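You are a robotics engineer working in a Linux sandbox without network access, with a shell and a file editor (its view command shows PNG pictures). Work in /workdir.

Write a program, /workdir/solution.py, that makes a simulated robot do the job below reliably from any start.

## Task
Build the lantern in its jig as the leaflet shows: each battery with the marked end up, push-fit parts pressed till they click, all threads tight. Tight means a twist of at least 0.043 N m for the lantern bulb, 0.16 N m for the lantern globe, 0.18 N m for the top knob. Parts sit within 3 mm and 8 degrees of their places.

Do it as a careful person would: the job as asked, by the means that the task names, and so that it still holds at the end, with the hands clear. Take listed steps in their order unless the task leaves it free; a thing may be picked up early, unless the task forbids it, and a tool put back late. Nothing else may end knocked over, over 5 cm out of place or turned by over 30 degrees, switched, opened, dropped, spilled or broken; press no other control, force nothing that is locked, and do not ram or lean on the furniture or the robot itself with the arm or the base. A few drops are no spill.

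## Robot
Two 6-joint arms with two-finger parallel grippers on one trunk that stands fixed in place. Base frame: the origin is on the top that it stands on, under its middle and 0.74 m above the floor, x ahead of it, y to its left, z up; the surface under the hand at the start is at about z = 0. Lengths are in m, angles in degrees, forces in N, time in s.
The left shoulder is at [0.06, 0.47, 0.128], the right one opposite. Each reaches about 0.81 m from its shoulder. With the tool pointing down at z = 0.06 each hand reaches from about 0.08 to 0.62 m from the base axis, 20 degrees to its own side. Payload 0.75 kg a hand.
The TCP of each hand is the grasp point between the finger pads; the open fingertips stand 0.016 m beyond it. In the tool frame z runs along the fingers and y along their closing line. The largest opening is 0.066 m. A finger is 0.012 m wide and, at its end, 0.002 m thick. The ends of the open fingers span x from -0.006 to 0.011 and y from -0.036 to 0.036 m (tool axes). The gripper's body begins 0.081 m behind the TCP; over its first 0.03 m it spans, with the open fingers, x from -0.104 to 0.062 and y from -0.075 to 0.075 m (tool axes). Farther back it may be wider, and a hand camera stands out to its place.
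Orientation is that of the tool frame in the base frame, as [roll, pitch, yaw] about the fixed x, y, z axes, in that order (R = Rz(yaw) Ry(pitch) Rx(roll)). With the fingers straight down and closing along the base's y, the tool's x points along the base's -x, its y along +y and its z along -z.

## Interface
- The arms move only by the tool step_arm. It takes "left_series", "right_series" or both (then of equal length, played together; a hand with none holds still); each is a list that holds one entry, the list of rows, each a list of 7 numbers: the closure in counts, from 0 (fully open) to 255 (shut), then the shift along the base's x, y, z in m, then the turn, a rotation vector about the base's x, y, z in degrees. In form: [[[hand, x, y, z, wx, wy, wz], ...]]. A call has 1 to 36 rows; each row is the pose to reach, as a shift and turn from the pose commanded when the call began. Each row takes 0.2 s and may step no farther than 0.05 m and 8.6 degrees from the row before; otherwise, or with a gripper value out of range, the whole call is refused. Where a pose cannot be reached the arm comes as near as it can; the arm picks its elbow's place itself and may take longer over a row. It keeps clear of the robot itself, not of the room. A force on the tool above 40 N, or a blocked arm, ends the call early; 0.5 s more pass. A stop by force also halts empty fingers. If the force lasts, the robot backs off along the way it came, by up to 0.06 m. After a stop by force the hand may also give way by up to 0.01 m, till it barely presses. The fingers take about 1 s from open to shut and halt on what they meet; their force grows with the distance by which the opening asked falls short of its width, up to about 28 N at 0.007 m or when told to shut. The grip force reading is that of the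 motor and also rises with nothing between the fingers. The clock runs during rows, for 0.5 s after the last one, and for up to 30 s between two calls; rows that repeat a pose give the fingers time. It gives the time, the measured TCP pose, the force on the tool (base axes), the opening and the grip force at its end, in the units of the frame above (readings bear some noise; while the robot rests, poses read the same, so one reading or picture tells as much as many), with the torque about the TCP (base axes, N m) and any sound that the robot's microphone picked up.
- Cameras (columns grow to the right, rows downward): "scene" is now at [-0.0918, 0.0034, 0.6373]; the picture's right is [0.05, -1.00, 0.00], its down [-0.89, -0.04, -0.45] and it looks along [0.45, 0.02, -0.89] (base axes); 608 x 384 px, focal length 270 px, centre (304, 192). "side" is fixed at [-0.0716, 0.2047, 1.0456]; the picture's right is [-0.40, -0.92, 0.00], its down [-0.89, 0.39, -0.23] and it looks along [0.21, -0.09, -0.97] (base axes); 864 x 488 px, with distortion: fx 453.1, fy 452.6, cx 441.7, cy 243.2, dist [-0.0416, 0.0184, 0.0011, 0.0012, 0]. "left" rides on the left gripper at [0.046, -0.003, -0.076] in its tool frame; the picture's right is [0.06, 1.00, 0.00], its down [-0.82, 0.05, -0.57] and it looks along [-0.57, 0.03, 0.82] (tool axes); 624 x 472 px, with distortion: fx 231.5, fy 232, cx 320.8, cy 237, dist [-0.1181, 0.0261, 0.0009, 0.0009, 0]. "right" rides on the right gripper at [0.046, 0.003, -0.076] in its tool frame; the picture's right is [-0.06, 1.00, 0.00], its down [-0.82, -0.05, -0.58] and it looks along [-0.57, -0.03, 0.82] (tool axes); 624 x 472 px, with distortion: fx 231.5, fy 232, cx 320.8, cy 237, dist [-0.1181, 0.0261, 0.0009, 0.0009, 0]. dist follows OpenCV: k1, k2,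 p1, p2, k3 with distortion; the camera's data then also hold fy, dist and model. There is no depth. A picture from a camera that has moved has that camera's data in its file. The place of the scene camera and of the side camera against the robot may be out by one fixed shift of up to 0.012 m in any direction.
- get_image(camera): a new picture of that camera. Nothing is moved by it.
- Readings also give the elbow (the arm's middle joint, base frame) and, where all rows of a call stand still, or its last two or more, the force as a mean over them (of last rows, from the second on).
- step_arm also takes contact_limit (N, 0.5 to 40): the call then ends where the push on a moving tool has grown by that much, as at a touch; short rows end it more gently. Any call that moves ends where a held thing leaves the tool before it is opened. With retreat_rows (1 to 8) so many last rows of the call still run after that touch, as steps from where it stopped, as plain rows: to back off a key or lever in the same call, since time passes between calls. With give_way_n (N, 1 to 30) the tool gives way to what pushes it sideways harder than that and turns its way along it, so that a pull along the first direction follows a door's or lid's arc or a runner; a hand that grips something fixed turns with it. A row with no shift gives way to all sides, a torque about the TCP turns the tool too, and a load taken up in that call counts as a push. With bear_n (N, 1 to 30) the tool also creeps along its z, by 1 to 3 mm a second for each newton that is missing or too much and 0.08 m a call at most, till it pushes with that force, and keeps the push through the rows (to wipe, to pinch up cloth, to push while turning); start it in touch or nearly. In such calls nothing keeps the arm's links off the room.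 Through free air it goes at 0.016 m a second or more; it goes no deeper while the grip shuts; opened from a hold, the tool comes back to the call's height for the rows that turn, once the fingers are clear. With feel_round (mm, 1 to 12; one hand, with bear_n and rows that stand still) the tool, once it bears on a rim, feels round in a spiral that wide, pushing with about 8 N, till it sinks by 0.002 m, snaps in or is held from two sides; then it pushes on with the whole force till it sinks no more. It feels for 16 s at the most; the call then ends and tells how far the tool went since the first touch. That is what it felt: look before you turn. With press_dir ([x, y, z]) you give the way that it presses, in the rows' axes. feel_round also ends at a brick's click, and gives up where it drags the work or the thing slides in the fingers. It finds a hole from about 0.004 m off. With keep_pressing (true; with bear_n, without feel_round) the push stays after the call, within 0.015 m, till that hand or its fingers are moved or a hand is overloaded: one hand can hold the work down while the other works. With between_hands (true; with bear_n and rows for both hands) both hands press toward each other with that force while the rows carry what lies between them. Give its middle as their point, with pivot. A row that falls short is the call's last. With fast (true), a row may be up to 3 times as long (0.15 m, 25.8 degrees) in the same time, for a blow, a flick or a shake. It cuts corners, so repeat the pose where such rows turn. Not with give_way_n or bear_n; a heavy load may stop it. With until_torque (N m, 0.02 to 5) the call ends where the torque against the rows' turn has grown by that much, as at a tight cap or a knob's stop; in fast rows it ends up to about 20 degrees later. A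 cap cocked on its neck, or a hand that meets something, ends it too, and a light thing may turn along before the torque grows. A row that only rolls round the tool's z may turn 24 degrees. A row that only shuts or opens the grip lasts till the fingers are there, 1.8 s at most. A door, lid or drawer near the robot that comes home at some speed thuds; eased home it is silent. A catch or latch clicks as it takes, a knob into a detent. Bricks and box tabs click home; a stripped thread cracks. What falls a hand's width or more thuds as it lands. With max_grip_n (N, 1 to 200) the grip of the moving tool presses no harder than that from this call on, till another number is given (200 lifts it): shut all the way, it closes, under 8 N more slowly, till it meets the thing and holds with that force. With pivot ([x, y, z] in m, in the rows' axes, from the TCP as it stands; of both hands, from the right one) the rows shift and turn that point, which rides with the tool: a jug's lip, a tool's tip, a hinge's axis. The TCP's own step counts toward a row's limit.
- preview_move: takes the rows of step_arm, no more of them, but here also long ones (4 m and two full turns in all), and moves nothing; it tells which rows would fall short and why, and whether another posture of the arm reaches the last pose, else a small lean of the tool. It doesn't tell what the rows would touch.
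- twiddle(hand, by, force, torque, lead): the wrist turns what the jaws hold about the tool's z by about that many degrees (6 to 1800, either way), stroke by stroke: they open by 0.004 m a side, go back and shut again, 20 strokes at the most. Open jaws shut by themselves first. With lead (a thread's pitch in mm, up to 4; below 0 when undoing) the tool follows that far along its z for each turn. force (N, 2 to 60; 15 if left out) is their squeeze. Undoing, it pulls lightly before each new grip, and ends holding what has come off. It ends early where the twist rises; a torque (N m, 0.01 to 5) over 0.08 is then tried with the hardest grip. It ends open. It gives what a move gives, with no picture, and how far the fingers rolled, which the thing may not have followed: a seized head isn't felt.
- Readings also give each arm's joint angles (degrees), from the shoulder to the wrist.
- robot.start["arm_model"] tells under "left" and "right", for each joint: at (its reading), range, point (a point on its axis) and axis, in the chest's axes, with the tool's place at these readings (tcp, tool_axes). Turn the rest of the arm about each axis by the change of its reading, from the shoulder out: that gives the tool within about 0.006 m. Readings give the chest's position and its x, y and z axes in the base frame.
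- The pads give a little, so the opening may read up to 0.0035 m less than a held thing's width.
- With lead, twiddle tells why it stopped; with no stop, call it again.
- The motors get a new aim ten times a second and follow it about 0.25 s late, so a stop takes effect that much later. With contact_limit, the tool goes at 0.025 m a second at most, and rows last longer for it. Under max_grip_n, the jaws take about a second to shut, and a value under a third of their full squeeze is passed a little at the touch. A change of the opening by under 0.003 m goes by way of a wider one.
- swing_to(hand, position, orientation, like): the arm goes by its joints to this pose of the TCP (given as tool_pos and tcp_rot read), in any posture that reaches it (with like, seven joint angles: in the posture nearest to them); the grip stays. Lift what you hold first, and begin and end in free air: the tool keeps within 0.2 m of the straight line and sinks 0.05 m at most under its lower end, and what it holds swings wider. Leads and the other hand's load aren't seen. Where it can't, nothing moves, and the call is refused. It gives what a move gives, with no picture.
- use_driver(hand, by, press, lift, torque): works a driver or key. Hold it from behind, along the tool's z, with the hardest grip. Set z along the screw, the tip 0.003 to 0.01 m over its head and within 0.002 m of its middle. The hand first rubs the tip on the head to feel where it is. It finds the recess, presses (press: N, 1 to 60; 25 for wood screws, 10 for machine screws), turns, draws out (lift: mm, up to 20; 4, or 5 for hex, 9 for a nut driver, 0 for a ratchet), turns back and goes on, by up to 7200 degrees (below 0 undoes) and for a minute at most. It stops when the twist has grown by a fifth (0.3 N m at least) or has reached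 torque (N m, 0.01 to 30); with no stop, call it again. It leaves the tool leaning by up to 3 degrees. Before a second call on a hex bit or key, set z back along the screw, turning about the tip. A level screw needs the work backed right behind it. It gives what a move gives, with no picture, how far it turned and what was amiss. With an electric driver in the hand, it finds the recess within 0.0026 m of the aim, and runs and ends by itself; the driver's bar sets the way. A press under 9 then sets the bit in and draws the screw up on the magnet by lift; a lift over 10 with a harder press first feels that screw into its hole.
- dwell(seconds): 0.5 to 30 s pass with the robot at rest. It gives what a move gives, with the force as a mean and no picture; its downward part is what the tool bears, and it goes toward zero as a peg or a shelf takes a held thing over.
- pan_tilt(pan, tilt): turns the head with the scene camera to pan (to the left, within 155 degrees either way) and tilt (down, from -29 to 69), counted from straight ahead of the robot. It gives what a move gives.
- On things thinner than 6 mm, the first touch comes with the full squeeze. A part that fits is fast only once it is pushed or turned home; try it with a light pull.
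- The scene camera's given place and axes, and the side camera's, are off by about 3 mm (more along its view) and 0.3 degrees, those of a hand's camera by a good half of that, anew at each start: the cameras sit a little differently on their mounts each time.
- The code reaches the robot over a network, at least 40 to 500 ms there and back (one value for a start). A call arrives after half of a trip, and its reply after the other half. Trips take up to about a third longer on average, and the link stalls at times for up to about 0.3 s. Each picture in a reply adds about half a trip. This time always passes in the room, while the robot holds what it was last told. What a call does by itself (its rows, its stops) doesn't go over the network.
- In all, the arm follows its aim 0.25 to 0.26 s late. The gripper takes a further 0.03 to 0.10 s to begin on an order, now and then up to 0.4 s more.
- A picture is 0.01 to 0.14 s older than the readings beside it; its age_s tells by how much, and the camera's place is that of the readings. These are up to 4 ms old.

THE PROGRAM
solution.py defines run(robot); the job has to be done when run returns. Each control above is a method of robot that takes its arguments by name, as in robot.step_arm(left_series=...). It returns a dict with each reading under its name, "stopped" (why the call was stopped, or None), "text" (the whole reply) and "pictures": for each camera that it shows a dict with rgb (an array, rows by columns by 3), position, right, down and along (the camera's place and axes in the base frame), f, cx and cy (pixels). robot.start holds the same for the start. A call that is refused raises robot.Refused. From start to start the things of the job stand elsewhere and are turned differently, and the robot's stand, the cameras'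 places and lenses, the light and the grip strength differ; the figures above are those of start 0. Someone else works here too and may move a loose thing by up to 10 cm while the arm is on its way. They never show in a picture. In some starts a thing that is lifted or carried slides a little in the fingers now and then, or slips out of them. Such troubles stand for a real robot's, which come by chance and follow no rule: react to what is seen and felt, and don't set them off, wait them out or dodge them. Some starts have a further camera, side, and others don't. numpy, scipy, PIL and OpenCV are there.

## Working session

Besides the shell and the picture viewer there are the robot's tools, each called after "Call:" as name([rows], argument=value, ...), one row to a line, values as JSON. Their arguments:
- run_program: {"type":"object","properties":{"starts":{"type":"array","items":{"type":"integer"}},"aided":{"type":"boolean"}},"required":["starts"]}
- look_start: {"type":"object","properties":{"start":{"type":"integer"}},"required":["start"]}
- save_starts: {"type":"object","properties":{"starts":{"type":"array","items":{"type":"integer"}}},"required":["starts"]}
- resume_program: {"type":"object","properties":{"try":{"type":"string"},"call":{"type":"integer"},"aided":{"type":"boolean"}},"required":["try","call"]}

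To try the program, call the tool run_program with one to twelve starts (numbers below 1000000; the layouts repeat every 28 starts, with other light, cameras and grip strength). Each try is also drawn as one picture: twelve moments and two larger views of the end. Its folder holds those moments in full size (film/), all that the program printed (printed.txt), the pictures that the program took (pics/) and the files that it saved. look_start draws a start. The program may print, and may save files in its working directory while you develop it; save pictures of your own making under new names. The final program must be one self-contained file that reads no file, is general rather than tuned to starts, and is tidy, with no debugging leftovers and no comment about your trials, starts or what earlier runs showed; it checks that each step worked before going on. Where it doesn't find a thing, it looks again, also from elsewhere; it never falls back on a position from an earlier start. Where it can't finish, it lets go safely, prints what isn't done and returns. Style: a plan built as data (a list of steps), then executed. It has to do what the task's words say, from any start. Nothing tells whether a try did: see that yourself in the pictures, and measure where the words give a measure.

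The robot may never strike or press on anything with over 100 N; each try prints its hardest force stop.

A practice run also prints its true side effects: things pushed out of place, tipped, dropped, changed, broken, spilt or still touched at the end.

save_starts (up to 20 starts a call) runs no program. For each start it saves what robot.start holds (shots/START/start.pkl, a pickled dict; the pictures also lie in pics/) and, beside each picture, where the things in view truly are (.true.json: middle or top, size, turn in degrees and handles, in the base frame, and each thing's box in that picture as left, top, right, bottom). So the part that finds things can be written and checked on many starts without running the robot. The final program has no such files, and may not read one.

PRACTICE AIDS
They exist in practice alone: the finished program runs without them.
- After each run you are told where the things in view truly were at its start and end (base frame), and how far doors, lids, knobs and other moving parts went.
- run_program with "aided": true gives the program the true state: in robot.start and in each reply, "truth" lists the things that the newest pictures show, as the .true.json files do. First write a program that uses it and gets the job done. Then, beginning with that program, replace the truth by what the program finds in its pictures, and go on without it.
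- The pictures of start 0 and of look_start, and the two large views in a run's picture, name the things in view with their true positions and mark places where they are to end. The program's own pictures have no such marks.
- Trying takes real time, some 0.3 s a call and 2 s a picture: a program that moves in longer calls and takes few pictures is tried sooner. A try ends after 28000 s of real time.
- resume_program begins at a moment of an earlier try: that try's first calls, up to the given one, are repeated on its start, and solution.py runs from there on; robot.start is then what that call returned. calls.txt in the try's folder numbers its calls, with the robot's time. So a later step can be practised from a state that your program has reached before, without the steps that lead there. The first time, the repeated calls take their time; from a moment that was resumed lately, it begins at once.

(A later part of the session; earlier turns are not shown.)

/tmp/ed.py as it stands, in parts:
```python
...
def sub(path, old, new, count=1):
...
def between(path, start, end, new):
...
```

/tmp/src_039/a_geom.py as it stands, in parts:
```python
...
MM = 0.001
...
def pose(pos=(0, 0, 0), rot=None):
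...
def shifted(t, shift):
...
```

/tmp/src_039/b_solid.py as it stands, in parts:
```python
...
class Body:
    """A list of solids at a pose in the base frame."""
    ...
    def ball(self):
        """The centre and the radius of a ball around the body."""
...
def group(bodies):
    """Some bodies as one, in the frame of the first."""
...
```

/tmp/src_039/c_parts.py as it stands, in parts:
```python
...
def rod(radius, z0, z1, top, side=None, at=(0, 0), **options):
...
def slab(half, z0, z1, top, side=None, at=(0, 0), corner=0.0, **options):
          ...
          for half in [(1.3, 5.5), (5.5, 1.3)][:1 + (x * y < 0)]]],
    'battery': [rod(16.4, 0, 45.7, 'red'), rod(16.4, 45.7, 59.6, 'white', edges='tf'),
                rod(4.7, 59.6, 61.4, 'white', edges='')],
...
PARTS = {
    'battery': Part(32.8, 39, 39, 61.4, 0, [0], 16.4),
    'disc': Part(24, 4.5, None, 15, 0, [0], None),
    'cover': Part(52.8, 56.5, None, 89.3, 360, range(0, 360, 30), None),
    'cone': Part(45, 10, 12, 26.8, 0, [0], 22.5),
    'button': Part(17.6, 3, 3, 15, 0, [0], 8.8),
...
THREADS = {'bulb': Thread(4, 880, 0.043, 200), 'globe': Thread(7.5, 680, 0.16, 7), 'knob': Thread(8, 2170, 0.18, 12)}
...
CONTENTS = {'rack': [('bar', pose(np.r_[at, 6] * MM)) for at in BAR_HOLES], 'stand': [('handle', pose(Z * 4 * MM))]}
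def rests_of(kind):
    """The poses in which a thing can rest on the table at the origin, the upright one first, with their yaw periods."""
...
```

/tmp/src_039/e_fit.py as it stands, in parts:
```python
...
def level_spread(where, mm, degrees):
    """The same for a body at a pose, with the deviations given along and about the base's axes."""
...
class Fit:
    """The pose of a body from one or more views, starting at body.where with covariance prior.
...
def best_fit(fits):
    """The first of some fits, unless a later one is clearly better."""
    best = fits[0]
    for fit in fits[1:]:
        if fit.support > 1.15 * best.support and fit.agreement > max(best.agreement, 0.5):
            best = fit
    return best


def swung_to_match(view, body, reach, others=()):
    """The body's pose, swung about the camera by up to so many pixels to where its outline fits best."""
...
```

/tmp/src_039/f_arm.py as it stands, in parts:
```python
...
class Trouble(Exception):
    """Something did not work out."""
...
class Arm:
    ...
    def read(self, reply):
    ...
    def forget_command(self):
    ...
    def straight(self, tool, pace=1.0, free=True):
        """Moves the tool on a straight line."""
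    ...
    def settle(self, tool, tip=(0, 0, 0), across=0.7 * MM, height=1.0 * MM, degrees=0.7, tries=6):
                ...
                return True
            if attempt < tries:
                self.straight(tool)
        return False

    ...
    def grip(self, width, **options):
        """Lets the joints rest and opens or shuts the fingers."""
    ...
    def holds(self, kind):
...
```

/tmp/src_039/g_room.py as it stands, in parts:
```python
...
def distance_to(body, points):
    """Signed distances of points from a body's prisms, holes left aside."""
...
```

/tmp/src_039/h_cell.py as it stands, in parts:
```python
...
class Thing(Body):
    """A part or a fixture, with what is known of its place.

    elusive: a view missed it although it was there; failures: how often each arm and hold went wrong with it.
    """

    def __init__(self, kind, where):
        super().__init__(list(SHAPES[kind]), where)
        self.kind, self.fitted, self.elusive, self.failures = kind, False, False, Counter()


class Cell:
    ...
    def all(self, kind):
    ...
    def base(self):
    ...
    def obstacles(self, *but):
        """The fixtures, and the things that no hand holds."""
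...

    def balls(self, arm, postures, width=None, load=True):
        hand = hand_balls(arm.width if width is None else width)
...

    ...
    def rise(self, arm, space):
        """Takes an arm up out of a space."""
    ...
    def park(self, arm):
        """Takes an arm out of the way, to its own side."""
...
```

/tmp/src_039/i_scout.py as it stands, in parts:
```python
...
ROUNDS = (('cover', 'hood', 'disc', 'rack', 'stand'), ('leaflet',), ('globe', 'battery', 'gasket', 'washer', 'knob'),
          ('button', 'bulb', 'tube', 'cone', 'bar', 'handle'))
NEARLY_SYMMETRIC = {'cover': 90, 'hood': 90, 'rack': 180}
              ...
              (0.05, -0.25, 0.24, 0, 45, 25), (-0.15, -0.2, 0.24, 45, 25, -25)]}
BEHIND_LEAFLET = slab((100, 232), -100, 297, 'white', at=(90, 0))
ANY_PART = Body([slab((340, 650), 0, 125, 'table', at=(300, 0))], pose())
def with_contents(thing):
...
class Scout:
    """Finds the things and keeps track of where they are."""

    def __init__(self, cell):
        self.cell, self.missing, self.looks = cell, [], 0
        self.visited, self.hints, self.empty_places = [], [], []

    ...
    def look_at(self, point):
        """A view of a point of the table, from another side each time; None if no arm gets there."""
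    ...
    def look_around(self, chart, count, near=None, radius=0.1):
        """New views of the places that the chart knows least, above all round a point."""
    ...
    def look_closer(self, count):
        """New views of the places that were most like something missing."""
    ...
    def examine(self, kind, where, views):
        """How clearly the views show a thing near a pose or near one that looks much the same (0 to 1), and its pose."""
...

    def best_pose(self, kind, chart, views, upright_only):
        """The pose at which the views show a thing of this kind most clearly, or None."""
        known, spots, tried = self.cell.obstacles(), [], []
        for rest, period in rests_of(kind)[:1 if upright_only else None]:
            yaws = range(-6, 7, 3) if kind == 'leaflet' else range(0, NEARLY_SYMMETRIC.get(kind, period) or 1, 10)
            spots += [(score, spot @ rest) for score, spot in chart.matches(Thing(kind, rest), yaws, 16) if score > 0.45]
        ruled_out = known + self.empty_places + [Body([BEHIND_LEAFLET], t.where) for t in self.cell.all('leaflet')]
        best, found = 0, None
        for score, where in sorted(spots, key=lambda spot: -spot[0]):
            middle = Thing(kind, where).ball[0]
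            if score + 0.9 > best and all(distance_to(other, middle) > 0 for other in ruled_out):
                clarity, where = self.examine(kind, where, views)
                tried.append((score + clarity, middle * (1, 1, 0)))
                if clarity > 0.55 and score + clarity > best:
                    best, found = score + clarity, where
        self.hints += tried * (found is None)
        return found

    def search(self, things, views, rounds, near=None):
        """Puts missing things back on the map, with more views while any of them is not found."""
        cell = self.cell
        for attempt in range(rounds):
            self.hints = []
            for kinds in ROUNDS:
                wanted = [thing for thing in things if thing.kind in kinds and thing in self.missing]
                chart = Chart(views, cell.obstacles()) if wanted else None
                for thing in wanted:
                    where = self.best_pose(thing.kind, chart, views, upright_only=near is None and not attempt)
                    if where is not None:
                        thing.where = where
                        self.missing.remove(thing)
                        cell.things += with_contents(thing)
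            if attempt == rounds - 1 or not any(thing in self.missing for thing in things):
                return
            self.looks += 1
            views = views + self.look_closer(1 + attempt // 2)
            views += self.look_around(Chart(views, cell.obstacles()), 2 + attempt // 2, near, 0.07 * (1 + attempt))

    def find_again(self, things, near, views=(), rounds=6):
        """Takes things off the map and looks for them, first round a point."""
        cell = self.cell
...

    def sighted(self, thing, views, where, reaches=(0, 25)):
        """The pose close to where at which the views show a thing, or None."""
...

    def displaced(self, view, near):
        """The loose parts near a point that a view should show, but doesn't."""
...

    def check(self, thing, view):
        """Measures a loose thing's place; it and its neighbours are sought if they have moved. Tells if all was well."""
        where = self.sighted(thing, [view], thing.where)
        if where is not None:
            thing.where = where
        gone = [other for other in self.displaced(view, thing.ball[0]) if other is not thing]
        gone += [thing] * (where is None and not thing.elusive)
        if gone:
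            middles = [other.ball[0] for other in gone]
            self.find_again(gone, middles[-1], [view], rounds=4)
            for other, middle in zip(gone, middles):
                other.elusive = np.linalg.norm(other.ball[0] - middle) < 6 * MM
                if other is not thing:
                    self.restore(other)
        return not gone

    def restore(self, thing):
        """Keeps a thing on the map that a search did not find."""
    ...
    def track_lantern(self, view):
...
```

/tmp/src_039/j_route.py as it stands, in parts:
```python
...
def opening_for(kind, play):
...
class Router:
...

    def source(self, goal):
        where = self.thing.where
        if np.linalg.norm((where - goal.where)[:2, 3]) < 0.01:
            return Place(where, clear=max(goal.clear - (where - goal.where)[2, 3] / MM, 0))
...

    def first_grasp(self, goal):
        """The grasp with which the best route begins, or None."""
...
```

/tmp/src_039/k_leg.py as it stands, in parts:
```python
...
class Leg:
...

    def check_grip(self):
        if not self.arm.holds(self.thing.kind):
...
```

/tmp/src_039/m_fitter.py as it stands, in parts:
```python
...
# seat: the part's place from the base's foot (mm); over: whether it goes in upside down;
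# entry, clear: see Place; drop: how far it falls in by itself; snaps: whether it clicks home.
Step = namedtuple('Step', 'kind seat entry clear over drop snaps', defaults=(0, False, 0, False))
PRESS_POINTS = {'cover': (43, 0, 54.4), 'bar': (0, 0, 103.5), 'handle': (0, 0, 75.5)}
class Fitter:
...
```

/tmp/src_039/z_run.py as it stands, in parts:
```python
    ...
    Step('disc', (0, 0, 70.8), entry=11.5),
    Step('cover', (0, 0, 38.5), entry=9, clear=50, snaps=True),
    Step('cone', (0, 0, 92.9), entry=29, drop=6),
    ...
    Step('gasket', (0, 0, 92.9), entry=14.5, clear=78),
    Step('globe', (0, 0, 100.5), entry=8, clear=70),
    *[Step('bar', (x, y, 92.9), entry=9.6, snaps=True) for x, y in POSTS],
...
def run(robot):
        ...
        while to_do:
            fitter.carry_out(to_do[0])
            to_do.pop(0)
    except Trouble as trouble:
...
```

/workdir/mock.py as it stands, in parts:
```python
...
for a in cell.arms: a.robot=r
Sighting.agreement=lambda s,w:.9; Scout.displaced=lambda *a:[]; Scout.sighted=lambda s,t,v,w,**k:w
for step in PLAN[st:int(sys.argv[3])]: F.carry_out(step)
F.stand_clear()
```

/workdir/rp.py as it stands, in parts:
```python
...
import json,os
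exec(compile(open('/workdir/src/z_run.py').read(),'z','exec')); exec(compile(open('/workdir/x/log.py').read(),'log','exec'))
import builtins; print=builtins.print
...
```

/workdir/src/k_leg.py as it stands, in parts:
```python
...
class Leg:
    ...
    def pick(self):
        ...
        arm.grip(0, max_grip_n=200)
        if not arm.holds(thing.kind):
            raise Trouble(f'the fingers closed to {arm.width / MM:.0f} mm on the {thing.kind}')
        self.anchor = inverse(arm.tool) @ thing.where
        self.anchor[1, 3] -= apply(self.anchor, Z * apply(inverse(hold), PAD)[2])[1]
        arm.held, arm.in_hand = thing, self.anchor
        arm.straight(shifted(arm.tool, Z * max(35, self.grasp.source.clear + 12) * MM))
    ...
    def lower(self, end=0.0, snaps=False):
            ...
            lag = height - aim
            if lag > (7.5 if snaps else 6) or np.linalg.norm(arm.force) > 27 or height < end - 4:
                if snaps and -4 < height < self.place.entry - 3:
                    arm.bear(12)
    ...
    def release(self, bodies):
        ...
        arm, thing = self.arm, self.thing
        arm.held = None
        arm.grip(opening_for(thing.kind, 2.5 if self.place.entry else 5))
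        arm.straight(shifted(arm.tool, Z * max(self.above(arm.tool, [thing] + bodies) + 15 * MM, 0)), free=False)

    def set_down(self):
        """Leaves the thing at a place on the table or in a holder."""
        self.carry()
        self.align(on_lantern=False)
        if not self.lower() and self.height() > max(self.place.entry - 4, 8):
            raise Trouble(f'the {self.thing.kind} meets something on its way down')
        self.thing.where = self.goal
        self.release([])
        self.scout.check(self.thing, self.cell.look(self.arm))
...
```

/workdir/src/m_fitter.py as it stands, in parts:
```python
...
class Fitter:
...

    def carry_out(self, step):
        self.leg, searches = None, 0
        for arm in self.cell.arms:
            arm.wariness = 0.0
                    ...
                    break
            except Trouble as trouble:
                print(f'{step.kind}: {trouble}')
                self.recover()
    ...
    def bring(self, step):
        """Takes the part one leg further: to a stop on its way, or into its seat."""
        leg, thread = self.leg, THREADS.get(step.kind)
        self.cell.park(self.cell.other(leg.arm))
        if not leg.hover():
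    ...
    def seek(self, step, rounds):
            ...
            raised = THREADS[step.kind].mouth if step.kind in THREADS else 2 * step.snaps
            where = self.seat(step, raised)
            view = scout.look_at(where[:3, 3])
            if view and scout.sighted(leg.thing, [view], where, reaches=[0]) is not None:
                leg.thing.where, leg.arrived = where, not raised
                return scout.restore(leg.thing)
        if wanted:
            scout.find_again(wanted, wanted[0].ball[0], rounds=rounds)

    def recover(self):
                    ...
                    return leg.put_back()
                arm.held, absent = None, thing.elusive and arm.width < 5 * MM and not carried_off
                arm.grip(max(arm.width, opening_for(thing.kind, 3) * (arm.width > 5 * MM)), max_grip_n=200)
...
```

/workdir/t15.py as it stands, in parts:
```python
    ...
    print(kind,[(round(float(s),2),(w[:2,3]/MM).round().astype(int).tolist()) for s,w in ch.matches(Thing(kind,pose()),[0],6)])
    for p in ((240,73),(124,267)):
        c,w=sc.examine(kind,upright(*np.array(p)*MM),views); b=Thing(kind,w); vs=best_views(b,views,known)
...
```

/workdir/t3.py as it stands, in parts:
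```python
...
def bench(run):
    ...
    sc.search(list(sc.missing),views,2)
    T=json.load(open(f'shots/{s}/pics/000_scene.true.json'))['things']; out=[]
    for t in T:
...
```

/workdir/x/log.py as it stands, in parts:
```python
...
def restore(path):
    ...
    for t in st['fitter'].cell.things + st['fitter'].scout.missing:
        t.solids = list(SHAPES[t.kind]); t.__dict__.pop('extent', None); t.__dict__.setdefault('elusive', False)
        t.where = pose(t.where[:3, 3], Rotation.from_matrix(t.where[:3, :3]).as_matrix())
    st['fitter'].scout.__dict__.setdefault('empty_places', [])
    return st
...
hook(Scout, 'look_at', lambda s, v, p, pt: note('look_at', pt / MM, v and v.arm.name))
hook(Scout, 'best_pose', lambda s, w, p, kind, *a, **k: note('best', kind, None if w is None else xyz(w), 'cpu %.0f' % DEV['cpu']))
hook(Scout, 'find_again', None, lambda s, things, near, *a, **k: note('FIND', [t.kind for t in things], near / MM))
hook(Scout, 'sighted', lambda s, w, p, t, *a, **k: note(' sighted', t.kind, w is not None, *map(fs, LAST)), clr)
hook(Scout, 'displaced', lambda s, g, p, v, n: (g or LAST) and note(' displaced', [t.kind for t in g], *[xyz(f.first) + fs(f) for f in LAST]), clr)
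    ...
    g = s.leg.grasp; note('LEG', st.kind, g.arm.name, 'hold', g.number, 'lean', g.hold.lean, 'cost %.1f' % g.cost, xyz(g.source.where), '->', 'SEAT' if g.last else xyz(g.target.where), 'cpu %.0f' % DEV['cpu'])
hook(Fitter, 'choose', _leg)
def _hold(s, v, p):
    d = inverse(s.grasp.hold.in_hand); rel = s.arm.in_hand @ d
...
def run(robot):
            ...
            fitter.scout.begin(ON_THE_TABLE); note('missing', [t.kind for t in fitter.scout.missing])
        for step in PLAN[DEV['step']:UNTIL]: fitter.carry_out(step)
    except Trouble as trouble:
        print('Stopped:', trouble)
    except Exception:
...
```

```bash
cd /workdir; awk '/STEP 15/{f=1} f' runs/039_start13/log.txt | grep -E "LEG|sighted" | head -2 | cut -c1-160; awk '/STEP 2 /{f=1} /STEP 3 /{f=0} f' runs/039_start2/log.txt | grep -v ">>" | cut -c1-140 | head -24
```

```text
 696 LEG bar left hold 3 lean 45 cost 1.8 [ 306. -183.    7.] t0 y-65 -> SEAT cpu 0
 698  sighted bar False [ 1.9  0.9 -0.1][ 0.  -0.1  0.1] a0.46/41 [ 0.1  4.2 -0. ][ 1.9  1.2 -4.4] a0.46/41
 129 == STEP 2 battery clock 409 real 1387 cpu 159
 129 LEG battery left hold 3 lean 45 cost 4.9 [469.  40.  -0.] t1 y-82 -> [212. 352.  16.] t90 y-135 cpu 20
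 131  sighted battery True [ 0.4 -0.4 -0.2][ 0.   0.4 -0.2] a0.94/80
 145  hold [0.2 0.5 0.1] [ 0.2  0.1 -0.3]  a0.92/63 w 31.6
 147  hold [0.1 0.4 0.4] [ 0.3  0.1 -0.4]  a0.78/63 a0.78/63 a0.79/63 a0.25/63 w 31.6
 151  aligned [-0.1  0.   3.9] F [-1.4 -1.5  0.8]
 153  lower True [-0.2  0.6 -0.7] lags 0.5:1N 0.4:1N 
 156  sighted battery True [-0.3  1.1 -0.4][-0.1  0.1  0. ] a0.87/80
 156 LEG battery left hold 16 lean -38 cost 2.5 [211. 353.  16.] t90 y-135 -> SEAT cpu 1
 158  sighted battery True [1.4 0.5 0.2][ 0.  -0.  -0.3] a0.78/81
 165  hold [-1.4  0.6 -0.4] [-0.6  0.7 -0.6]  a0.96/65 w 31.6
 168  hold [-1.2  0.5 -0.4] [ 0.1 -1.8 -0.1]  a0.89/71 w 31.6
 168  lantern [ 0.3  0.2 -0. ][-0.  0. -0.] a0.92/225 seen [ 0.3  0.4 -0.6]
 169  aligned [ 0.1 -0.  37.9] F [-7.8  3.5 -2.4]
 174  lower True [0.7 0.4 0.6] lags 0.0:1N -1.1:2N 1.4:1N 0.2:2N 2.7:7N 
 177  lantern [ 0.2  0.  -0. ][ 0.   0.  -0.1] a0.86/272 seen [ 0.2  0.3 -0.2]
 179 look_at [366.4 136.4  38.6] left
 179  lantern [-0.3 -0.3 -0. ][ 0. -0. -0.] a0.90/329 seen [-1.   0.2 -0.4]
 181 look_at [366.1 136.1  38.6] left
 181  lantern [-0.2 -0.1 -0. ][ 0. -0. -0.] a0.93/357 seen [-0.1 -0.1 -0. ]
 181 FIND ['battery'] [365.9 136.   38.6]
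 183 look_at [457. 119.   0.] left
 185 look_at [454.  47.   0.] left
 185 best battery None cpu 4
```

```bash
cd /workdir; cat > t18.py <<'E'
from rp import *
ims=[]
for a in ['039_start2:177','039_start2:179','039_start2:181']:
    run,n=a.split(':'); F,v=at(run,int(n)); t=F.leg.thing; o=F.cell.obstacles(t); seat=inverse(F.cell.base.where)@t.where
    seen=Body(t.solids,F.scout.track_lantern(v)@seat)
    fit=Fit(seen,[v.exact()],level_spread(seen.where,(1.5,1.5,4),3),o,reaches=(9,6,4,2.5,2)); print(fs(fit), likeness(seen,[v],o))
    ims.append(show(v,Body(t.solids,fit.where),o,size=300,pad=25))
for a in ['039_start13:698','039_start19:634','039_start19:661']:
    run,n=a.split(':'); F,v=at(run,int(n)); t=F.leg.thing; rack=F.cell.all('rack')[0]
    mem=[rack]+[b for b in F.cell.all('bar') if not b.fitted]; g=group(mem); o=F.cell.obstacles(*mem)
    for reaches in ((9,6,4,2.5,2),):
        fit=Fit(g,[v],level_spread(g.where,(3,3,.4),(.3,.3,2)),o,reaches=reaches); print(fs(fit))
    ims.append(show(v,Body(g.solids,fit.where),o,size=420,pad=25))
sheet(ims,3)
E
python3 t18.py
```

```text
 177  lantern [ 0.2  0.  -0. ][ 0.   0.  -0.1] a0.86/272 seen [ 0.2  0.3 -0.2]
[0.8 0.2 6.7][ 3.6 -2.  -0. ] a1.00/42 (np.float64(0.04827060370635157), 2540)
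 179  lantern [-0.3 -0.3 -0. ][ 0. -0. -0.] a0.90/329 seen [-1.   0.2 -0.4]
[ 1.   2.5 14.4][ 3.7 -1.  -0. ] a0.88/44 (np.float64(0.1828321896953242), 920)
 181  lantern [-0.2 -0.1 -0. ][ 0. -0. -0.] a0.93/357 seen [-0.1 -0.1 -0. ]
[-2.4  0.9  9.8][ 4.1 -1.1 -0. ] a0.97/42 (np.float64(0.23243227359657742), 956)
[-1.4  2.7  0.1][-0.2 -0.2  1.6] a0.69/71
[ 3.9 -0.2  0. ][ 1.  -0.6  0.8] a0.29/145
[ 1.6  1.2 -0. ][-0.   0.  -0.5] a0.86/14
```

View /workdir/v/a.png

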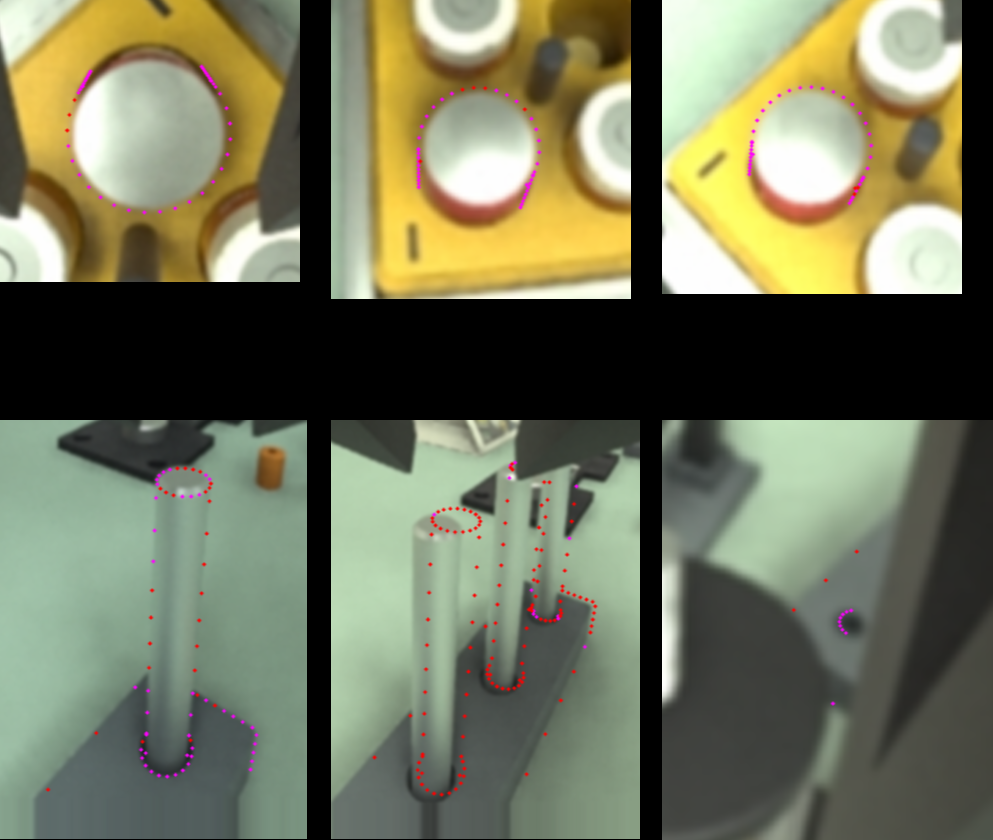

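```bash
cd /workdir; python3 - <<'E'
from ed import *
sub('src/c_parts.py',"'battery': [rod(16.4, 0, 45.7, 'red'),","'battery': [rod(16.4, 0, 45.7, 'white', 'red'),")
E
cat > t19.py <<'E'
from rp import *
import re
for run in sys.argv[1:]:
    L=open(f'runs/{run}/log.txt').read().split('\n')
    for i,l in enumerate(L):
        if re.search('LEG (bar|handle)',l) and ' t0 ' in l.split('->')[0]:
            nx=[m for m in L[i+1:i+4] if 'sighted' in m]
            if not nx: continue
            n=int(nx[0].split()[0]); F,v=at(run,n); t=F.leg.thing; hs=[h for h in F.cell.all({'bar':'rack','handle':'stand'}[t.kind]) if distance_to(h,t.where[:3,3]+Z*.002)<.004]
            if not hs: continue
            h=hs[0]; mem=[h]+[b for b in F.cell.all(t.kind) if not b.fitted and distance_to(h,b.where[:3,3])<.004]; out=[]
            for body,o in ((h,F.cell.obstacles(h)),(group(mem),F.cell.obstacles(*mem))):
                fits=[]
                for reach in (0,15):
                    st=swung_to_match(v,body,reach,o) if reach else None
                    fits.append(Fit(body,[v],level_spread(body.where,(3+reach/5,3+reach/5,.4),(.3,.3,1.5)),o,st,(9,6,4,2.5,2)))
                out.append(' '.join('%s %.2f/%d'%((((f.where@inverse(body.where)@t.where)-t.where)[:2,3]/MM).round(),f.agreement,f.count) for f in fits))
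            print(run[4:],n,t.kind[0],'|',' | '.join(out),'|',re.sub(r'\]\[.*?\]','',nx[0].split('sighted')[1][4:])[:48])
E
python3 t19.py 039_start{0,2,13,18,19} 038_start{1,3,7} 2>&1 | sed 's/\. / /g; s/\.\]/]/g; s/  */ /g' | head -48
```

```text
start0 560 b | [0 3] 0.60/69 [0 3] 0.60/69 | [0 3] 0.75/162 [0 3] 0.76/163 | True [0.6 3 0.1 a0.93/41
start0 585 b | [0 4] 0.81/53 [0 4] 0.83/53 | [0 4] 0.75/134 [0 4] 0.79/135 | True [ 0.7 3.8 -0.1 a0.65/41
start0 619 b | [-0 1] 0.76/137 [-0 1] 0.76/137 | [0 1] 0.74/230 [0 1] 0.74/230 | True [ 1.2 2.2 -0.1 a0.87/42
start0 642 b | [-0 4] 0.79/46 [-0 4] 0.80/45 | [-0 4] 0.80/90 [-0 4] 0.80/90 | True [0.5 2.7 0.1 a0.84/42
start0 848 h | [0 1] 1.00/10 [-0 1] 1.00/10 | [ 0 -1] 0.90/51 [ 0 -1] 0.90/51 | dle True [ 0.4 -2.1 0.4 a0.93/40
start2 568 b | [1 2] 0.81/71 [1 2] 0.81/71 | [1 2] 0.80/156 [1 2] 0.81/156 | True [ 1.8 2 -0.1 a0.82/41
start2 592 b | [1 3] 0.78/60 [1 3] 0.80/60 | [1 3] 0.80/140 [1 3] 0.81/140 | True [ 1.6 2 -0.1 a0.59/41
start2 616 b | [1 4] 0.80/38 [1 4] 0.80/38 | [1 4] 0.75/101 [1 4] 0.75/101 | True [ 1.1 3 -0.3 a0.70/41
start2 642 b | [0 1] 1.00/3 [0 1] 1.00/3 | [2 1] 0.86/42 [2 1] 0.86/42 | True [ 1.3 1.4 -0.2 a0.75/36
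start2 844 h | [0 1] 1.00/10 [0 1] 1.00/10 | [ 0 -0] 0.85/75 [ 0 -1] 0.82/76 | dle True [ 2.2 -1.6 0.2 a0.85/50
start13 627 b | [2 1] 0.62/72 [2 1] 0.63/72 | [2 1] 0.71/142 [2 1] 0.71/142 | True [1.7 1.3 0 a0.75/42
start13 648 b | [1 2] 0.83/56 [1 3] 0.83/56 | [1 2] 0.74/136 [1 2] 0.74/136 | True [ 1.5 2 -0.1 a0.74/41
start13 670 b | [1 3] 0.81/38 [1 3] 0.82/38 | [1 2] 0.73/104 [1 3] 0.72/104 | True [ 1 2.4 -0.1 a0.60/41
start13 698 b | [1 3] 0.85/27 [1 3] 0.85/27 | [1 3] 0.72/71 [1 3] 0.71/71 | False [ 1.9 0.9 -0.1 a0.46/41 [ 0.1 4.2 -0 
start18 538 b | [1 2] 0.73/63 [2 2] 0.73/63 | [1 3] 0.76/145 [2 3] 0.77/145 | True [2.2 1.7 0 a0.81/42
start18 568 b | [2 4] 0.70/42 [2 4] 0.69/43 | [1 4] 0.73/132 [1 4] 0.73/133 | True [ 2.7 1.3 -0 a0.77/41
start18 601 b | [ 0 -1] 0.85/109 [ 0 -1] 0.85/109 | [-0 -1] 0.81/195 [-0 -1] 0.81/195 | True [0.7 0.4 0 a0.84/42
start18 630 b | [1 3] 0.74/42 [1 3] 0.74/42 | [1 2] 0.81/79 [1 2] 0.81/79 | True [ 3 0.6 -0.1 a0.92/40
start18 816 h | [-1 3] 0.73/7 [-2 3] 0.73/7 | [-1 -3] 0.82/50 [-1 -3] 0.84/50 | dle True [-0.8 -2.9 0.7 a0.93/41
start19 603 b | [4 2] 0.78/63 [4 2] 0.76/63 | [4 2] 0.86/167 [5 2] 0.86/167 | True [ 4.7 3 -0 a0.28/42 [ 4.4 2.6 -0 a
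start19 634 b | [5 3] 0.72/42 [5 3] 0.74/42 | [ 4 -0] 0.29/145 [5 3] 0.76/148 | False [ 1.1 -0.7 0.1 a0.23/42 [ 1 -13.8 0
start19 684 b | [-1 -2] 0.74/114 [-1 -2] 0.71/115 | [-1 -2] 0.68/200 [-1 -2] 0.69/200 | True [ 0.4 0.1 -0 a0.68/41
start19 709 b | [ 0 -1] 0.71/91 [ 0 -1] 0.72/91 | [ 0 -1] 0.71/130 [ 0 -1] 0.70/130 | True [ 0.8 -1.4 -0.2 a0.62/38
start1 582 b | [-1 -1] 0.54/106 [-1 -1] 0.54/106 | [-1 -1] 0.64/211 [-1 -1] 0.65/211 | True [0.4 0.4 0.1 a0.77/42
start1 614 b | [2 2] 0.57/63 [2 2] 0.57/63 | [1 3] 0.61/173 [1 3] 0.61/173 | True [2.7 0.9 0.2 a0.96/43
start1 670 b | [2 3] 0.45/55 [2 3] 0.47/55 | [2 3] 0.64/98 [2 3] 0.64/98 | True [ 2.9 1.6 -0 a0.86/42
start3 645 b | [-1 0] 0.87/113 [-2 0] 0.87/113 | [-1 0] 0.84/219 [-1 0] 0.84/219 | True [-0.6 0.9 -0.1 a0.83/42
start3 670 b | [ 1 -0] 0.86/61 [ 1 -0] 0.86/61 | [ 1 -0] 0.84/178 [ 1 -0] 0.84/177 | True [ 1.5 -2.1 -0.2 a0.74/34
start3 722 b | [-0 -0] 0.67/13 [-0 -0] 0.71/13 | [0 0] 0.80/68 [0 0] 0.80/68 | True [ 1.7 -2.6 -0.2 a0.68/30
start3 786 b | [ 0 -1] 0.91/59 [ 0 -1] 0.91/59 | [-0 -1] 0.83/103 [-0 -1] 0.83/103 | True [-0.7 -2.2 -0.2 a0.68/40
start7 635 b | [0 1] 0.52/40 [1 1] 0.53/40 | [1 1] 0.69/154 [1 1] 0.69/154 | True [2 1.9 0 a0.78/41
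start7 667 b | [-1 3] 0.77/59 [-1 3] 0.77/59 | [-1 4] 0.81/140 [-1 4] 0.80/140 | True [0.5 1.4 0.1 a0.82/42
start7 700 b | [0 0] 0.50/2 [0 0] 0.50/2 | [1 2] 0.75/72 [1 2] 0.74/72 | True [-2.3 3 -0 a0.77/34
start7 858 b | [-0 1] 0.91/14 [-0 2] 0.92/15 | [1 0] 0.81/98 [1 0] 0.82/99 | True [ 1.3 -0.5 0.1 a0.90/38Traceback (most recent call last):
  File "<stdin>", line 2, in <module>
  File "/workdir/ed.py", line 4, in sub
    s=open(p).read()
      ~~~~^^^
FileNotFoundError: [Errno 2] No such file or directory: '/workdir/src/src/c_parts.py'
```

```bash
cd /workdir; cat ed.py; python3 - <<'E'
from ed import *
sub('c_parts.py',"'battery': [rod(16.4, 0, 45.7, 'red'),","'battery': [rod(16.4, 0, 45.7, 'white', 'red'),")
sub('e_fit.py','''    """The first of some fits, unless a later one is clearly better."""
    best = fits[0]
    for fit in fits[1:]:
        if fit.support > 1.15 * best.support and fit.agreement > max(best.agreement, 0.5):
            best = fit
    return best
''','''    """The first of some fits, unless a later one leaves far less unexplained."""
    first = fits[0]
    better = [fit for fit in fits if fit.support > first.support and 1 - fit.agreement < min(0.6 * (1 - first.agreement), 0.5)]
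    return max(better, key=lambda fit: fit.agreement, default=first)
''')
sub('f_arm.py','''            if attempt < tries:
                self.straight(tool)
''','''            if np.linalg.norm(self.force) > 26:
                self.forget_command()
                self.straight(shifted(self.tool, Z * 10 * MM))
                raise Trouble(f'the {self.name} hand meets something')
            if attempt < tries:
                self.straight(tool)
''')
sub('h_cell.py','''    elusive: a view missed it although it was there; failures: how often each arm and hold went wrong with it.
''','''    elusive: it stays on the map although a view missed it; misses: how often the fingers did not find it there;
    failures: how often each arm and hold went wrong with it.
''')
sub('h_cell.py',"self.kind, self.fitted, self.elusive, self.failures = kind, False, False, Counter()","self.kind, self.fitted, self.elusive, self.misses, self.failures = kind, False, False, 0, Counter()")
sub('h_cell.py','''    def balls(self, arm, postures''','''    def holder_with(self, thing):
        """The holder in which a thing stands and all that stands in it; empty if the thing is in none."""
        for holder in self.things:
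            if holder.kind in CONTENTS:
                inside = [t for t in self.things if t.kind in PARTS and distance_to(holder, t.where[:3, 3]) < 2 * MM]
                if thing in inside:
                    return [holder] + inside
        return []

    def balls(self, arm, postures''')
sub('i_scout.py',"BEHIND_LEAFLET = slab((100, 232), -100, 297, 'white', at=(90, 0))","BEHIND_LEAFLET = slab((100, 232), -100, 297, 'white', at=(84, 0))")
sub('i_scout.py','''    """Finds the things and keeps track of where they are."""
''','''    """Finds the things and keeps track of where they are; mistakes holds where a kind seemed to be, but was not."""
''')
sub('i_scout.py',"self.visited, self.hints, self.empty_places = [], [], []","self.visited, self.hints, self.mistakes = [], [], []")
between('i_scout.py','    def best_pose(','    def find_again(','''    def best_pose(self, kind, chart, views, upright_only):
        """How clearly the views show a thing of this kind at its likeliest pose, and that thing; None if nowhere."""
        spots, tried = [], []
        for rest, period in rests_of(kind)[:1 if upright_only else None]:
            yaws = range(-6, 7, 3) if kind == 'leaflet' else range(0, NEARLY_SYMMETRIC.get(kind, period) or 1, 10)
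            spots += [(score, spot @ rest) for score, spot in chart.matches(Thing(kind, rest), yaws, 16) if score > 0.45]
        ruled_out = self.cell.obstacles() + [Body([BEHIND_LEAFLET], t.where) for t in self.cell.all('leaflet')]
        ruled_out += [Body([rod(12, -12, 12, 'table')], pose(point)) for other, point in self.mistakes if other == kind]

        def possible(where):
            return all(distance_to(other, Thing(kind, where).ball[0]) > 0 for other in ruled_out)

        best, found = 0, (0, None)
        for score, where in sorted(spots, key=lambda spot: -spot[0]):
            if score + 1.35 > best and possible(where):
                clarity, fitted = self.examine(kind, where, views)
                tried.append((score + clarity, Thing(kind, where).ball[0] * (1, 1, 0)))
                if clarity > 0.55 and score + 1.5 * clarity > best and possible(fitted):
                    best, found = score + 1.5 * clarity, (clarity, Thing(kind, fitted))
        self.hints += tried * (not best)
        return found

    def assign(self, things, views, upright_only):
        """Gives missing things the places at which the views show them, the clearest first."""
        chart, offers = Chart(views, self.cell.obstacles()), {}
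        while things:
            for thing in things:
                offers[thing.kind] = offers.get(thing.kind) or self.best_pose(thing.kind, chart, views, upright_only)
            thing = max(things, key=lambda thing: offers[thing.kind][0])
            if not offers[thing.kind][1]:
                return
            thing.where = offers.pop(thing.kind)[1].where
            things.remove(thing)
            self.missing.remove(thing)
            self.cell.things += with_contents(thing)
            offers = {kind: (clarity, rival) for kind, (clarity, rival) in offers.items()
                      if not rival or distance_to(thing, rival.ball[0]) > 0}

    def search(self, things, views, rounds, near=None):
        """Puts missing things back on the map, with more views while any of them is not found."""
        for attempt in range(rounds):
            self.hints = []
            for kinds in ROUNDS:
                wanted = [thing for thing in things if thing.kind in kinds and thing in self.missing]
                if wanted:
                    self.assign(wanted, views, upright_only=near is None and not attempt)
            if attempt == rounds - 1 or not any(thing in self.missing for thing in things):
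                return
            self.looks += 1
            views = views + self.look_closer(1 + attempt // 2)
            views += self.look_around(Chart(views, self.cell.obstacles()), 2 + attempt // 2, near, 0.07 * (1 + attempt))

''')
between('i_scout.py','    def sighted(','    def displaced(','''    def sighted(self, things, view, reaches=(0, 25)):
        """Tells whether a view shows some things close to where they were together, and corrects their places."""
        others, body = self.cell.obstacles(*things), group(things)
        lean = 2 if body.where[2, 2] > 0.9 and body.where[2, 3] > 3 * MM else 0.3
        for reach in reaches:
            start = swung_to_match(view, body, reach, others) if reach else None
            turning = 1.5 if len(things) > 1 else 3 + reach / 3
            prior = level_spread(body.where, (3 + reach / 3, 3 + reach / 3, 0.4), (lean, lean, turning))
            fit = Fit(body, [view], prior, others, start, (9, 6, 4, 2.5, 2))
            needed = 0.5 if likeness(Body(body.solids, fit.where), [view], others)[0] > 0.25 else 0.7
            if fit.count >= 12 and fit.agreement > needed + reach / 250:
                for thing in things:
                    thing.where = fit.where @ inverse(body.where) @ thing.where
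                return True
        return False

''')
between('i_scout.py','    def check(','    def restore(','''    def check(self, thing, view):
        """Measures a loose thing's place; it and its neighbours are sought if they have moved. Tells if all was well."""
        holder = self.cell.holder_with(thing)
        in_holder = bool(holder) and self.sighted(holder, view, (0, 15))
        seen = self.sighted([thing], view, [0] if in_holder else (0, 25))
        thing.elusive |= in_holder and not seen
        gone = [other for other in self.displaced(view, thing.ball[0]) if other is not thing]
        gone += [thing] * (not seen and not thing.elusive)
        if gone:
            middles = [other.ball[0] for other in gone]
            self.find_again(gone, middles[-1], [view], rounds=4)
            for other, middle in zip(gone, middles):
                other.elusive = np.linalg.norm(other.ball[0] - middle) < 6 * MM
                self.restore(other)
        return not gone

''')
sub('k_leg.py',"or height < end - 4:\n                if snaps and -4 < height","or height < end - (7 if snaps else 4):\n                if snaps and -7 < height")
sub('k_leg.py','''        if not arm.holds(thing.kind):
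            raise Trouble(f'the fingers closed to {arm.width / MM:.0f} mm on the {thing.kind}')
        self.anchor''','''        if not arm.holds(thing.kind):
            thing.misses += 1 + thing.elusive
            raise Trouble(f'the fingers closed to {arm.width / MM:.0f} mm on the {thing.kind}')
        thing.misses, thing.elusive = 0, False
        self.anchor''')
# router
sub('j_route.py','''    def source(self, goal):
        where = self.thing.where
        if np.linalg.norm((where - goal.where)[:2, 3]) < 0.01:''','''    def source(self, goal=None):
        where = self.thing.where
        if goal and np.linalg.norm((where - goal.where)[:2, 3]) < 0.01:''')
sub('j_route.py','''    def first_grasp(self, goal):''','''    def effort(self, place=None):
        """The cost of the best grasp at a place, or where the thing is."""
        return min((cost for cost, _ in self.table(place or self.source()).values()), default=np.inf)

    def first_grasp(self, goal):''')
# fitter
sub('m_fitter.py','''    def carry_out(self, step):
        self.leg, searches = None, 0
''','''    def way_out(self, steps):
        """A leg that moves out a part which the lantern would hem in by the time its step is due, or None."""
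        future = copy(self.cell)
        future.things = list(self.cell.things)
        for step in steps:
            routers = [Router(future, thing) for thing in self.loose(step) if thing in future.things]
            if routers:
                later = min(routers, key=Router.effort)
                now = Router(self.cell, later.thing)
                if later.effort() > 2 and later.effort() > now.effort() + 1:
                    for stop in sorted(now.stops(), key=lambda stop: stop.cost):
                        grasp = later.effort(stop) < 1.5 and now.first_grasp(stop)
                        if grasp:
                            return Leg(self.scout, later.thing, grasp._replace(last=False))
                future.things.remove(later.thing)
            future.things.append(Thing(step.kind, self.seat(step)))
        return None

    def make_room(self, steps):
        """Moves out the parts that would be hard to reach behind the lantern as it grows in these steps."""
        for _ in range(8):
            try:
                self.leg = self.way_out(steps)
                if not self.leg:
                    return
                self.bring(None)
            except Trouble as trouble:
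                print(f'making room: {trouble}')
                self.recover()

    def carry_out(self, step):
        self.leg, searches = None, 0
''')
sub('m_fitter.py','''        leg, thread = self.leg, THREADS.get(step.kind)
        self.cell.park''','''        leg, thread = self.leg, THREADS.get(self.leg.thing.kind)
        self.cell.park''')
sub('m_fitter.py','''            where = self.seat(step, raised)
            view = scout.look_at(where[:3, 3])
            if view and scout.sighted(leg.thing, [view], where, reaches=[0]) is not None:
                leg.thing.where, leg.arrived = where, not raised
                return scout.restore(leg.thing)
        if wanted:
''','''            lost_at, leg.thing.where = leg.thing.where, self.seat(step, raised)
            view = scout.look_at(leg.thing.where[:3, 3])
            if view and scout.sighted([leg.thing], view, reaches=[0]):
                leg.thing.where, leg.arrived = self.seat(step, raised), not raised
                return scout.restore(leg.thing)
            leg.thing.where = lost_at
        if rounds > 4:
            scout.mistakes.clear()
        if wanted:
''')
between('m_fitter.py',"                arm.held, absent = None,","            except Trouble as trouble:\n                print(f'{thing.kind}: {trouble}')",'''                arm.held = None
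                arm.grip(max(arm.width, opening_for(thing.kind, 3) * (arm.width > 5 * MM)), max_grip_n=200)
                self.cell.rise(arm, ANY_PART)
                if thing.misses > 1:
                    self.scout.mistakes.append((thing.kind, thing.ball[0]))
                elif not carried_off:
                    thing.failures[arm, leg.grasp.number] += 0.5
                    return
                thing.where, thing.elusive, thing.misses = arm.tool @ leg.grasp.hold.in_hand, False, 0
                lost = [other for other in self.scout.missing if other.kind in PARTS and other is not thing]
                return self.scout.find_again([thing] + lost, thing.ball[0], rounds=4)
''')
sub('x/log.py',"t.__dict__.setdefault('elusive', False)","t.__dict__.setdefault('elusive', False); t.__dict__.setdefault('misses', 0)")
sub('x/log.py',"setdefault('empty_places', [])","setdefault('mistakes', [])")
E
grep -n "def sub" -A8 ed.py | head -3
```

```text
import sys
def sub(path, old, new, count=1):
    p='/workdir/src/'+path if not path.startswith(('x/','/')) else ('/workdir/'+path if path.startswith('x/') else path)
    s=open(p).read()
    assert s.count(old)>=1, ('missing', path, old[:60])
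    assert s.count(old)==count, ('count', s.count(old), path, old[:60])
    open(p,'w').write(s.replace(old,new))
def between(path, start, end, new):
    p='/workdir/src/'+path if not path.startswith('x/') else '/workdir/'+path
    s=open(p).read(); assert s.count(start)==1,(path,start,s.count(start))
    a=s.index(start); b=s.index(end,a) if end else len(s)
    open(p,'w').write(s[:a]+new+s[b:])
2:def sub(path, old, new, count=1):
3-    p='/workdir/src/'+path if not path.startswith(('x/','/')) else ('/workdir/'+path if path.startswith('x/') else path)
4-    s=open(p).read()
```

```bash
cd /workdir; python3 - <<'E'
from ed import *
sub('i_scout.py','''        ruled_out = self.cell.obstacles() + [Body([BEHIND''','''        spots += [(0.5, t.where @ at) for t in self.cell.things for part, at in CONTENTS.get(t.kind, []) if part == kind]
        ruled_out = self.cell.obstacles() + [Body([BEHIND''')
sub('k_leg.py','''    def check_grip(self):''','''    def fetch(self):
        """Picks the thing up, unless it has moved; tells whether it did."""
        self.cell.park(self.cell.other(self.arm))
        if self.hover():
            self.pick()
        return bool(self.arm.held)

    def check_grip(self):''')
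sub('m_fitter.py','''        leg, thread = self.leg, THREADS.get(self.leg.thing.kind)
        self.cell.park(self.cell.other(leg.arm))
        if not leg.hover():
            return
        leg.pick()
''','''        leg, thread = self.leg, THREADS.get(step.kind)
        if not leg.fetch():
            return
''')
sub('m_fitter.py',"grasp._replace(last=False))","grasp)")
sub('m_fitter.py',"                self.bring(None)\n","                if self.leg.fetch():\n                    self.leg.set_down()\n")
sub('m_fitter.py','''# entry, clear: see Place; drop: how far it falls in by itself; snaps: whether it clicks home.
Step = namedtuple('Step', 'kind seat entry clear over drop snaps', defaults=(0, False, 0, False))''','''# entry, clear: see Place; drop: how far it falls in by itself; snaps: whether it clicks home;
# bulky: whether the lantern grows so much by it that parts behind it have to be moved out first.
Step = namedtuple('Step', 'kind seat entry clear over drop snaps bulky', defaults=(0, False, 0, False, False))''')
sub('z_run.py',"clear=50, snaps=True)","clear=50, snaps=True, bulky=True)")
sub('z_run.py',"entry=8, clear=70)","entry=8, clear=70, bulky=True)")
sub('z_run.py',"            fitter.carry_out(to_do[0])\n","            if to_do[0].bulky:\n                fitter.make_room(to_do)\n            fitter.carry_out(to_do[0])\n")
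sub('x/log.py',"        for step in PLAN[DEV['step']:UNTIL]: fitter.carry_out(step)","        for step in PLAN[DEV['step']:UNTIL]:\n            if step.bulky: fitter.make_room(PLAN[DEV['step']:])\n            fitter.carry_out(step)")
sub('x/log.py',"note('best', kind, None if w is None else xyz(w), 'cpu","note('best', kind, w[1] and xyz(w[1].where), '%.2f' % w[0], 'cpu")
sub('x/log.py',"lambda s, w, p, t, *a, **k: note(' sighted', t.kind, w is not None, *map(fs, LAST))","lambda s, w, p, t, *a, **k: note(' sighted', t[0].kind, w, *map(fs, LAST))")
sub('x/log.py',"hook(Fitter, 'choose', _leg)","hook(Fitter, 'choose', _leg)\nhook(Fitter, 'way_out', lambda s, g, p, st: note('WAY OUT', g and (g.thing.kind, g.arm.name, g.grasp.hold.lean, xyz(g.goal)), 'cpu %.0f' % DEV['cpu']))")
sub('/workdir/mock.py',"Scout.sighted=lambda s,t,v,w,**k:w","Scout.sighted=lambda s,*a,**k:True")
sub('/workdir/mock.py',"for step in PLAN[st:int(sys.argv[3])]: F.carry_out(step)","for i in range(st,int(sys.argv[3])):\n    if PLAN[i].bulky: F.make_room(PLAN[i:])\n    F.carry_out(PLAN[i])")
E
python3 mock.py 039_start9 5 20 2>&1 | grep -E "WAY|LEG|PRINT|Error|line|NO" | cut -c1-150 | head -40 & python3 t3.py 039_start9 039_start13 039_start19 038_start1; wait
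```

```text
039_start9 35 missing ['cone'] off [('cone', 999)] rack ['[399. -80.   1.] t0 y1'] cpu 94
039_start13 28 missing [] off [] rack ['[314. -94.   1.] t0 y-5'] cpu 61
039_start19 26 missing [] off [] rack ['[ 381. -131.    2.] t0 y-1'] cpu 75
   0 WAY OUT ('washer', 'left', 15, '[130.   0.   0.] t0 y-90') cpu 10
  15 WAY OUT None cpu 8
  15 LEG cover left hold 90 lean 0 cost 1.0 [439. 271.  -1.] t0 y6 -> SEAT cpu 0
  34 LEG cone right hold 1 lean 15 cost 3.2 [237.  75.   2.] t0 y45 -> [200.  50.   0.] t0 y75 cpu 7
  50 LEG cone left hold 0 lean 0 cost 1.9 [200.  50.   0.] t0 y-75 -> SEAT cpu 0
  71 LEG button left hold 2 lean 30 cost 2.1 [ 228. -121.   -0.] t0 y-120 -> SEAT cpu 2
  90 LEG bulb right hold 0 lean 0 cost 3.5 [ 510. -292.   -0.] t0 y89 -> [160.  70.   0.] t0 y75 cpu 5
 106 LEG bulb left hold 0 lean 0 cost 1.0 [160.  70.   0.] t0 y-75 -> SEAT cpu 1
 150 NO ROUTE []
 170 NO ROUTE []
 226 NO ROUTE []
 349 NO ROUTE []
  File "/workdir/mock.py", line 30, in <module>
  File "log", line 53, in g
  File "/workdir/src/m_fitter.py", line 71, in carry_out
038_start1 24 missing [] off [] rack ['[363. -94.   1.] t1 y6'] cpu 70
```

```bash
cd /workdir; sed -i 's/for kind in (.tube.,.cone.):/for kind in ("cone",):/; s/for p in ((240,73),(124,267)):/for p in ((124,267),):/' t15.py; python3 t15.py 35
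```

```text
cone [(0.75, [238, 71]), (0.67, [268, 500]), (0.67, [310, 506]), (0.64, [637, -106]), (0.64, [238, 86]), (0.63, [325, 509])]
   (124, 267) 0.70 [122. 264.  -0.] t0 y-6 [ 0.  -0.1 -0. ][-0.1 -0.1 -3.9] a0.70/334 [0.7 0.7 0.7] L0.51
```

View /workdir/v/a.png

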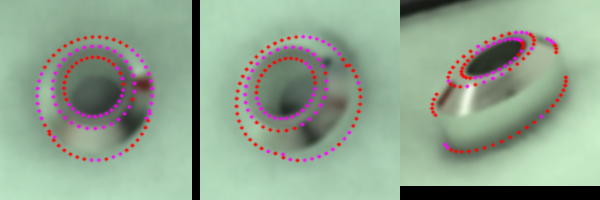

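```bash
cd /workdir; cat > t20.py <<'E'
from rp import *
def bench(run):
    s=int(run.split('start')[1])%28
    F,views=survey(run); cell=F.cell; T=json.load(open(f'shots/{s}/pics/000_scene.true.json'))['things']; out=[]
    tr={k:[np.array(t['centre'][:2]) for t in T if t['name']==NAMES[k]][0] for k in ('cone','tube','bulb','button')}
    cell.things=[t for t in cell.things if t.kind not in ('cone','tube','bulb','button')]
    ch=Chart(views,cell.obstacles())
    for k in tr:
        m=ch.matches(Thing(k,pose()),[0],60); i=[i for i,(sc,w) in enumerate(m) if np.linalg.norm(w[:2,3]-tr[k])<.013]
        free=[j for j,(sc,w) in enumerate(m) if all(distance_to(o,Thing(k,w).ball[0])>0 for o in cell.obstacles())]
        out.append('%s %s'%(k,i and '%d/%d %.2f'%(i[0],free.index(i[0]) if i[0] in free else -1,m[i[0]][0])))
    print(run,len(views),*out,sep=' | ',flush=True)
    if len(sys.argv)==2:
        t=ch.sums[1]/ch.weights[1][...,None]; im=np.uint8(np.clip(np.dstack([t[...,0],t[...,1],t[...,2]+t[...,3]]),0,1)*255)[::-1,::-1]; im=cv2.resize(im,None,fx=2,fy=2)
        for sc,w in ch.matches(Thing('cone',pose()),[0],30):
            r,c=((w[:2,3]-TABLE[0,0])/PITCH); cv2.circle(im,(int(im.shape[1]-2*c),int(im.shape[0]-2*r)),8,(255,255,255),1)
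        cv2.imwrite('v/a.png',im)
for r in sys.argv[1:]: bench(r)
E
python3 t20.py 039_start9 & python3 t20.py 039_start{0,2,13,18,19} 038_start{1,3,5,6,7,10,11}; wait
```

```text
039_start9 | 35 | cone 7/7 0.62 | tube 0/0 0.81 | bulb 0/0 0.85 | button 0/0 0.85
039_start0 | 25 | cone 3/3 0.72 | tube 4/4 0.72 | bulb 0/0 0.77 | button 0/0 0.86
039_start2 | 29 | cone 4/4 0.67 | tube 17/17 0.64 | bulb 0/0 0.76 | button 0/0 0.85
039_start13 | 28 | cone 0/0 0.75 | tube 0/0 0.74 | bulb 0/0 0.80 | button 0/0 0.86
039_start18 | 27 | cone 1/1 0.64 | tube 0/0 0.73 | bulb 0/0 0.88 | button 0/0 0.83
039_start19 | 26 | cone 2/2 0.65 | tube 0/0 0.73 | bulb 0/0 0.68 | button 0/0 0.88
038_start1 | 24 | cone 0/0 0.75 | tube 0/0 0.76 | bulb 0/0 0.79 | button 0/0 0.86
038_start3 | 25 | cone 3/3 0.67 | tube 1/1 0.70 | bulb 0/0 0.65 | button 0/0 0.83
038_start5 | 26 | cone 1/1 0.67 | tube 0/0 0.71 | bulb 0/0 0.71 | button 0/0 0.87
038_start6 | 24 | cone 0/0 0.77 | tube 0/0 0.75 | bulb 0/0 0.78 | button 0/0 0.85
038_start7 | 26 | cone 0/0 0.79 | tube 1/1 0.70 | bulb 0/0 0.81 | button 0/0 0.87
038_start10 | 29 | cone 0/0 0.70 | tube 0/0 0.72 | bulb 0/0 0.87 | button 0/0 0.85
038_start11 | 24 | cone 1/1 0.70 | tube 0/0 0.75 | bulb 0/0 0.80 | button 0/0 0.86
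```

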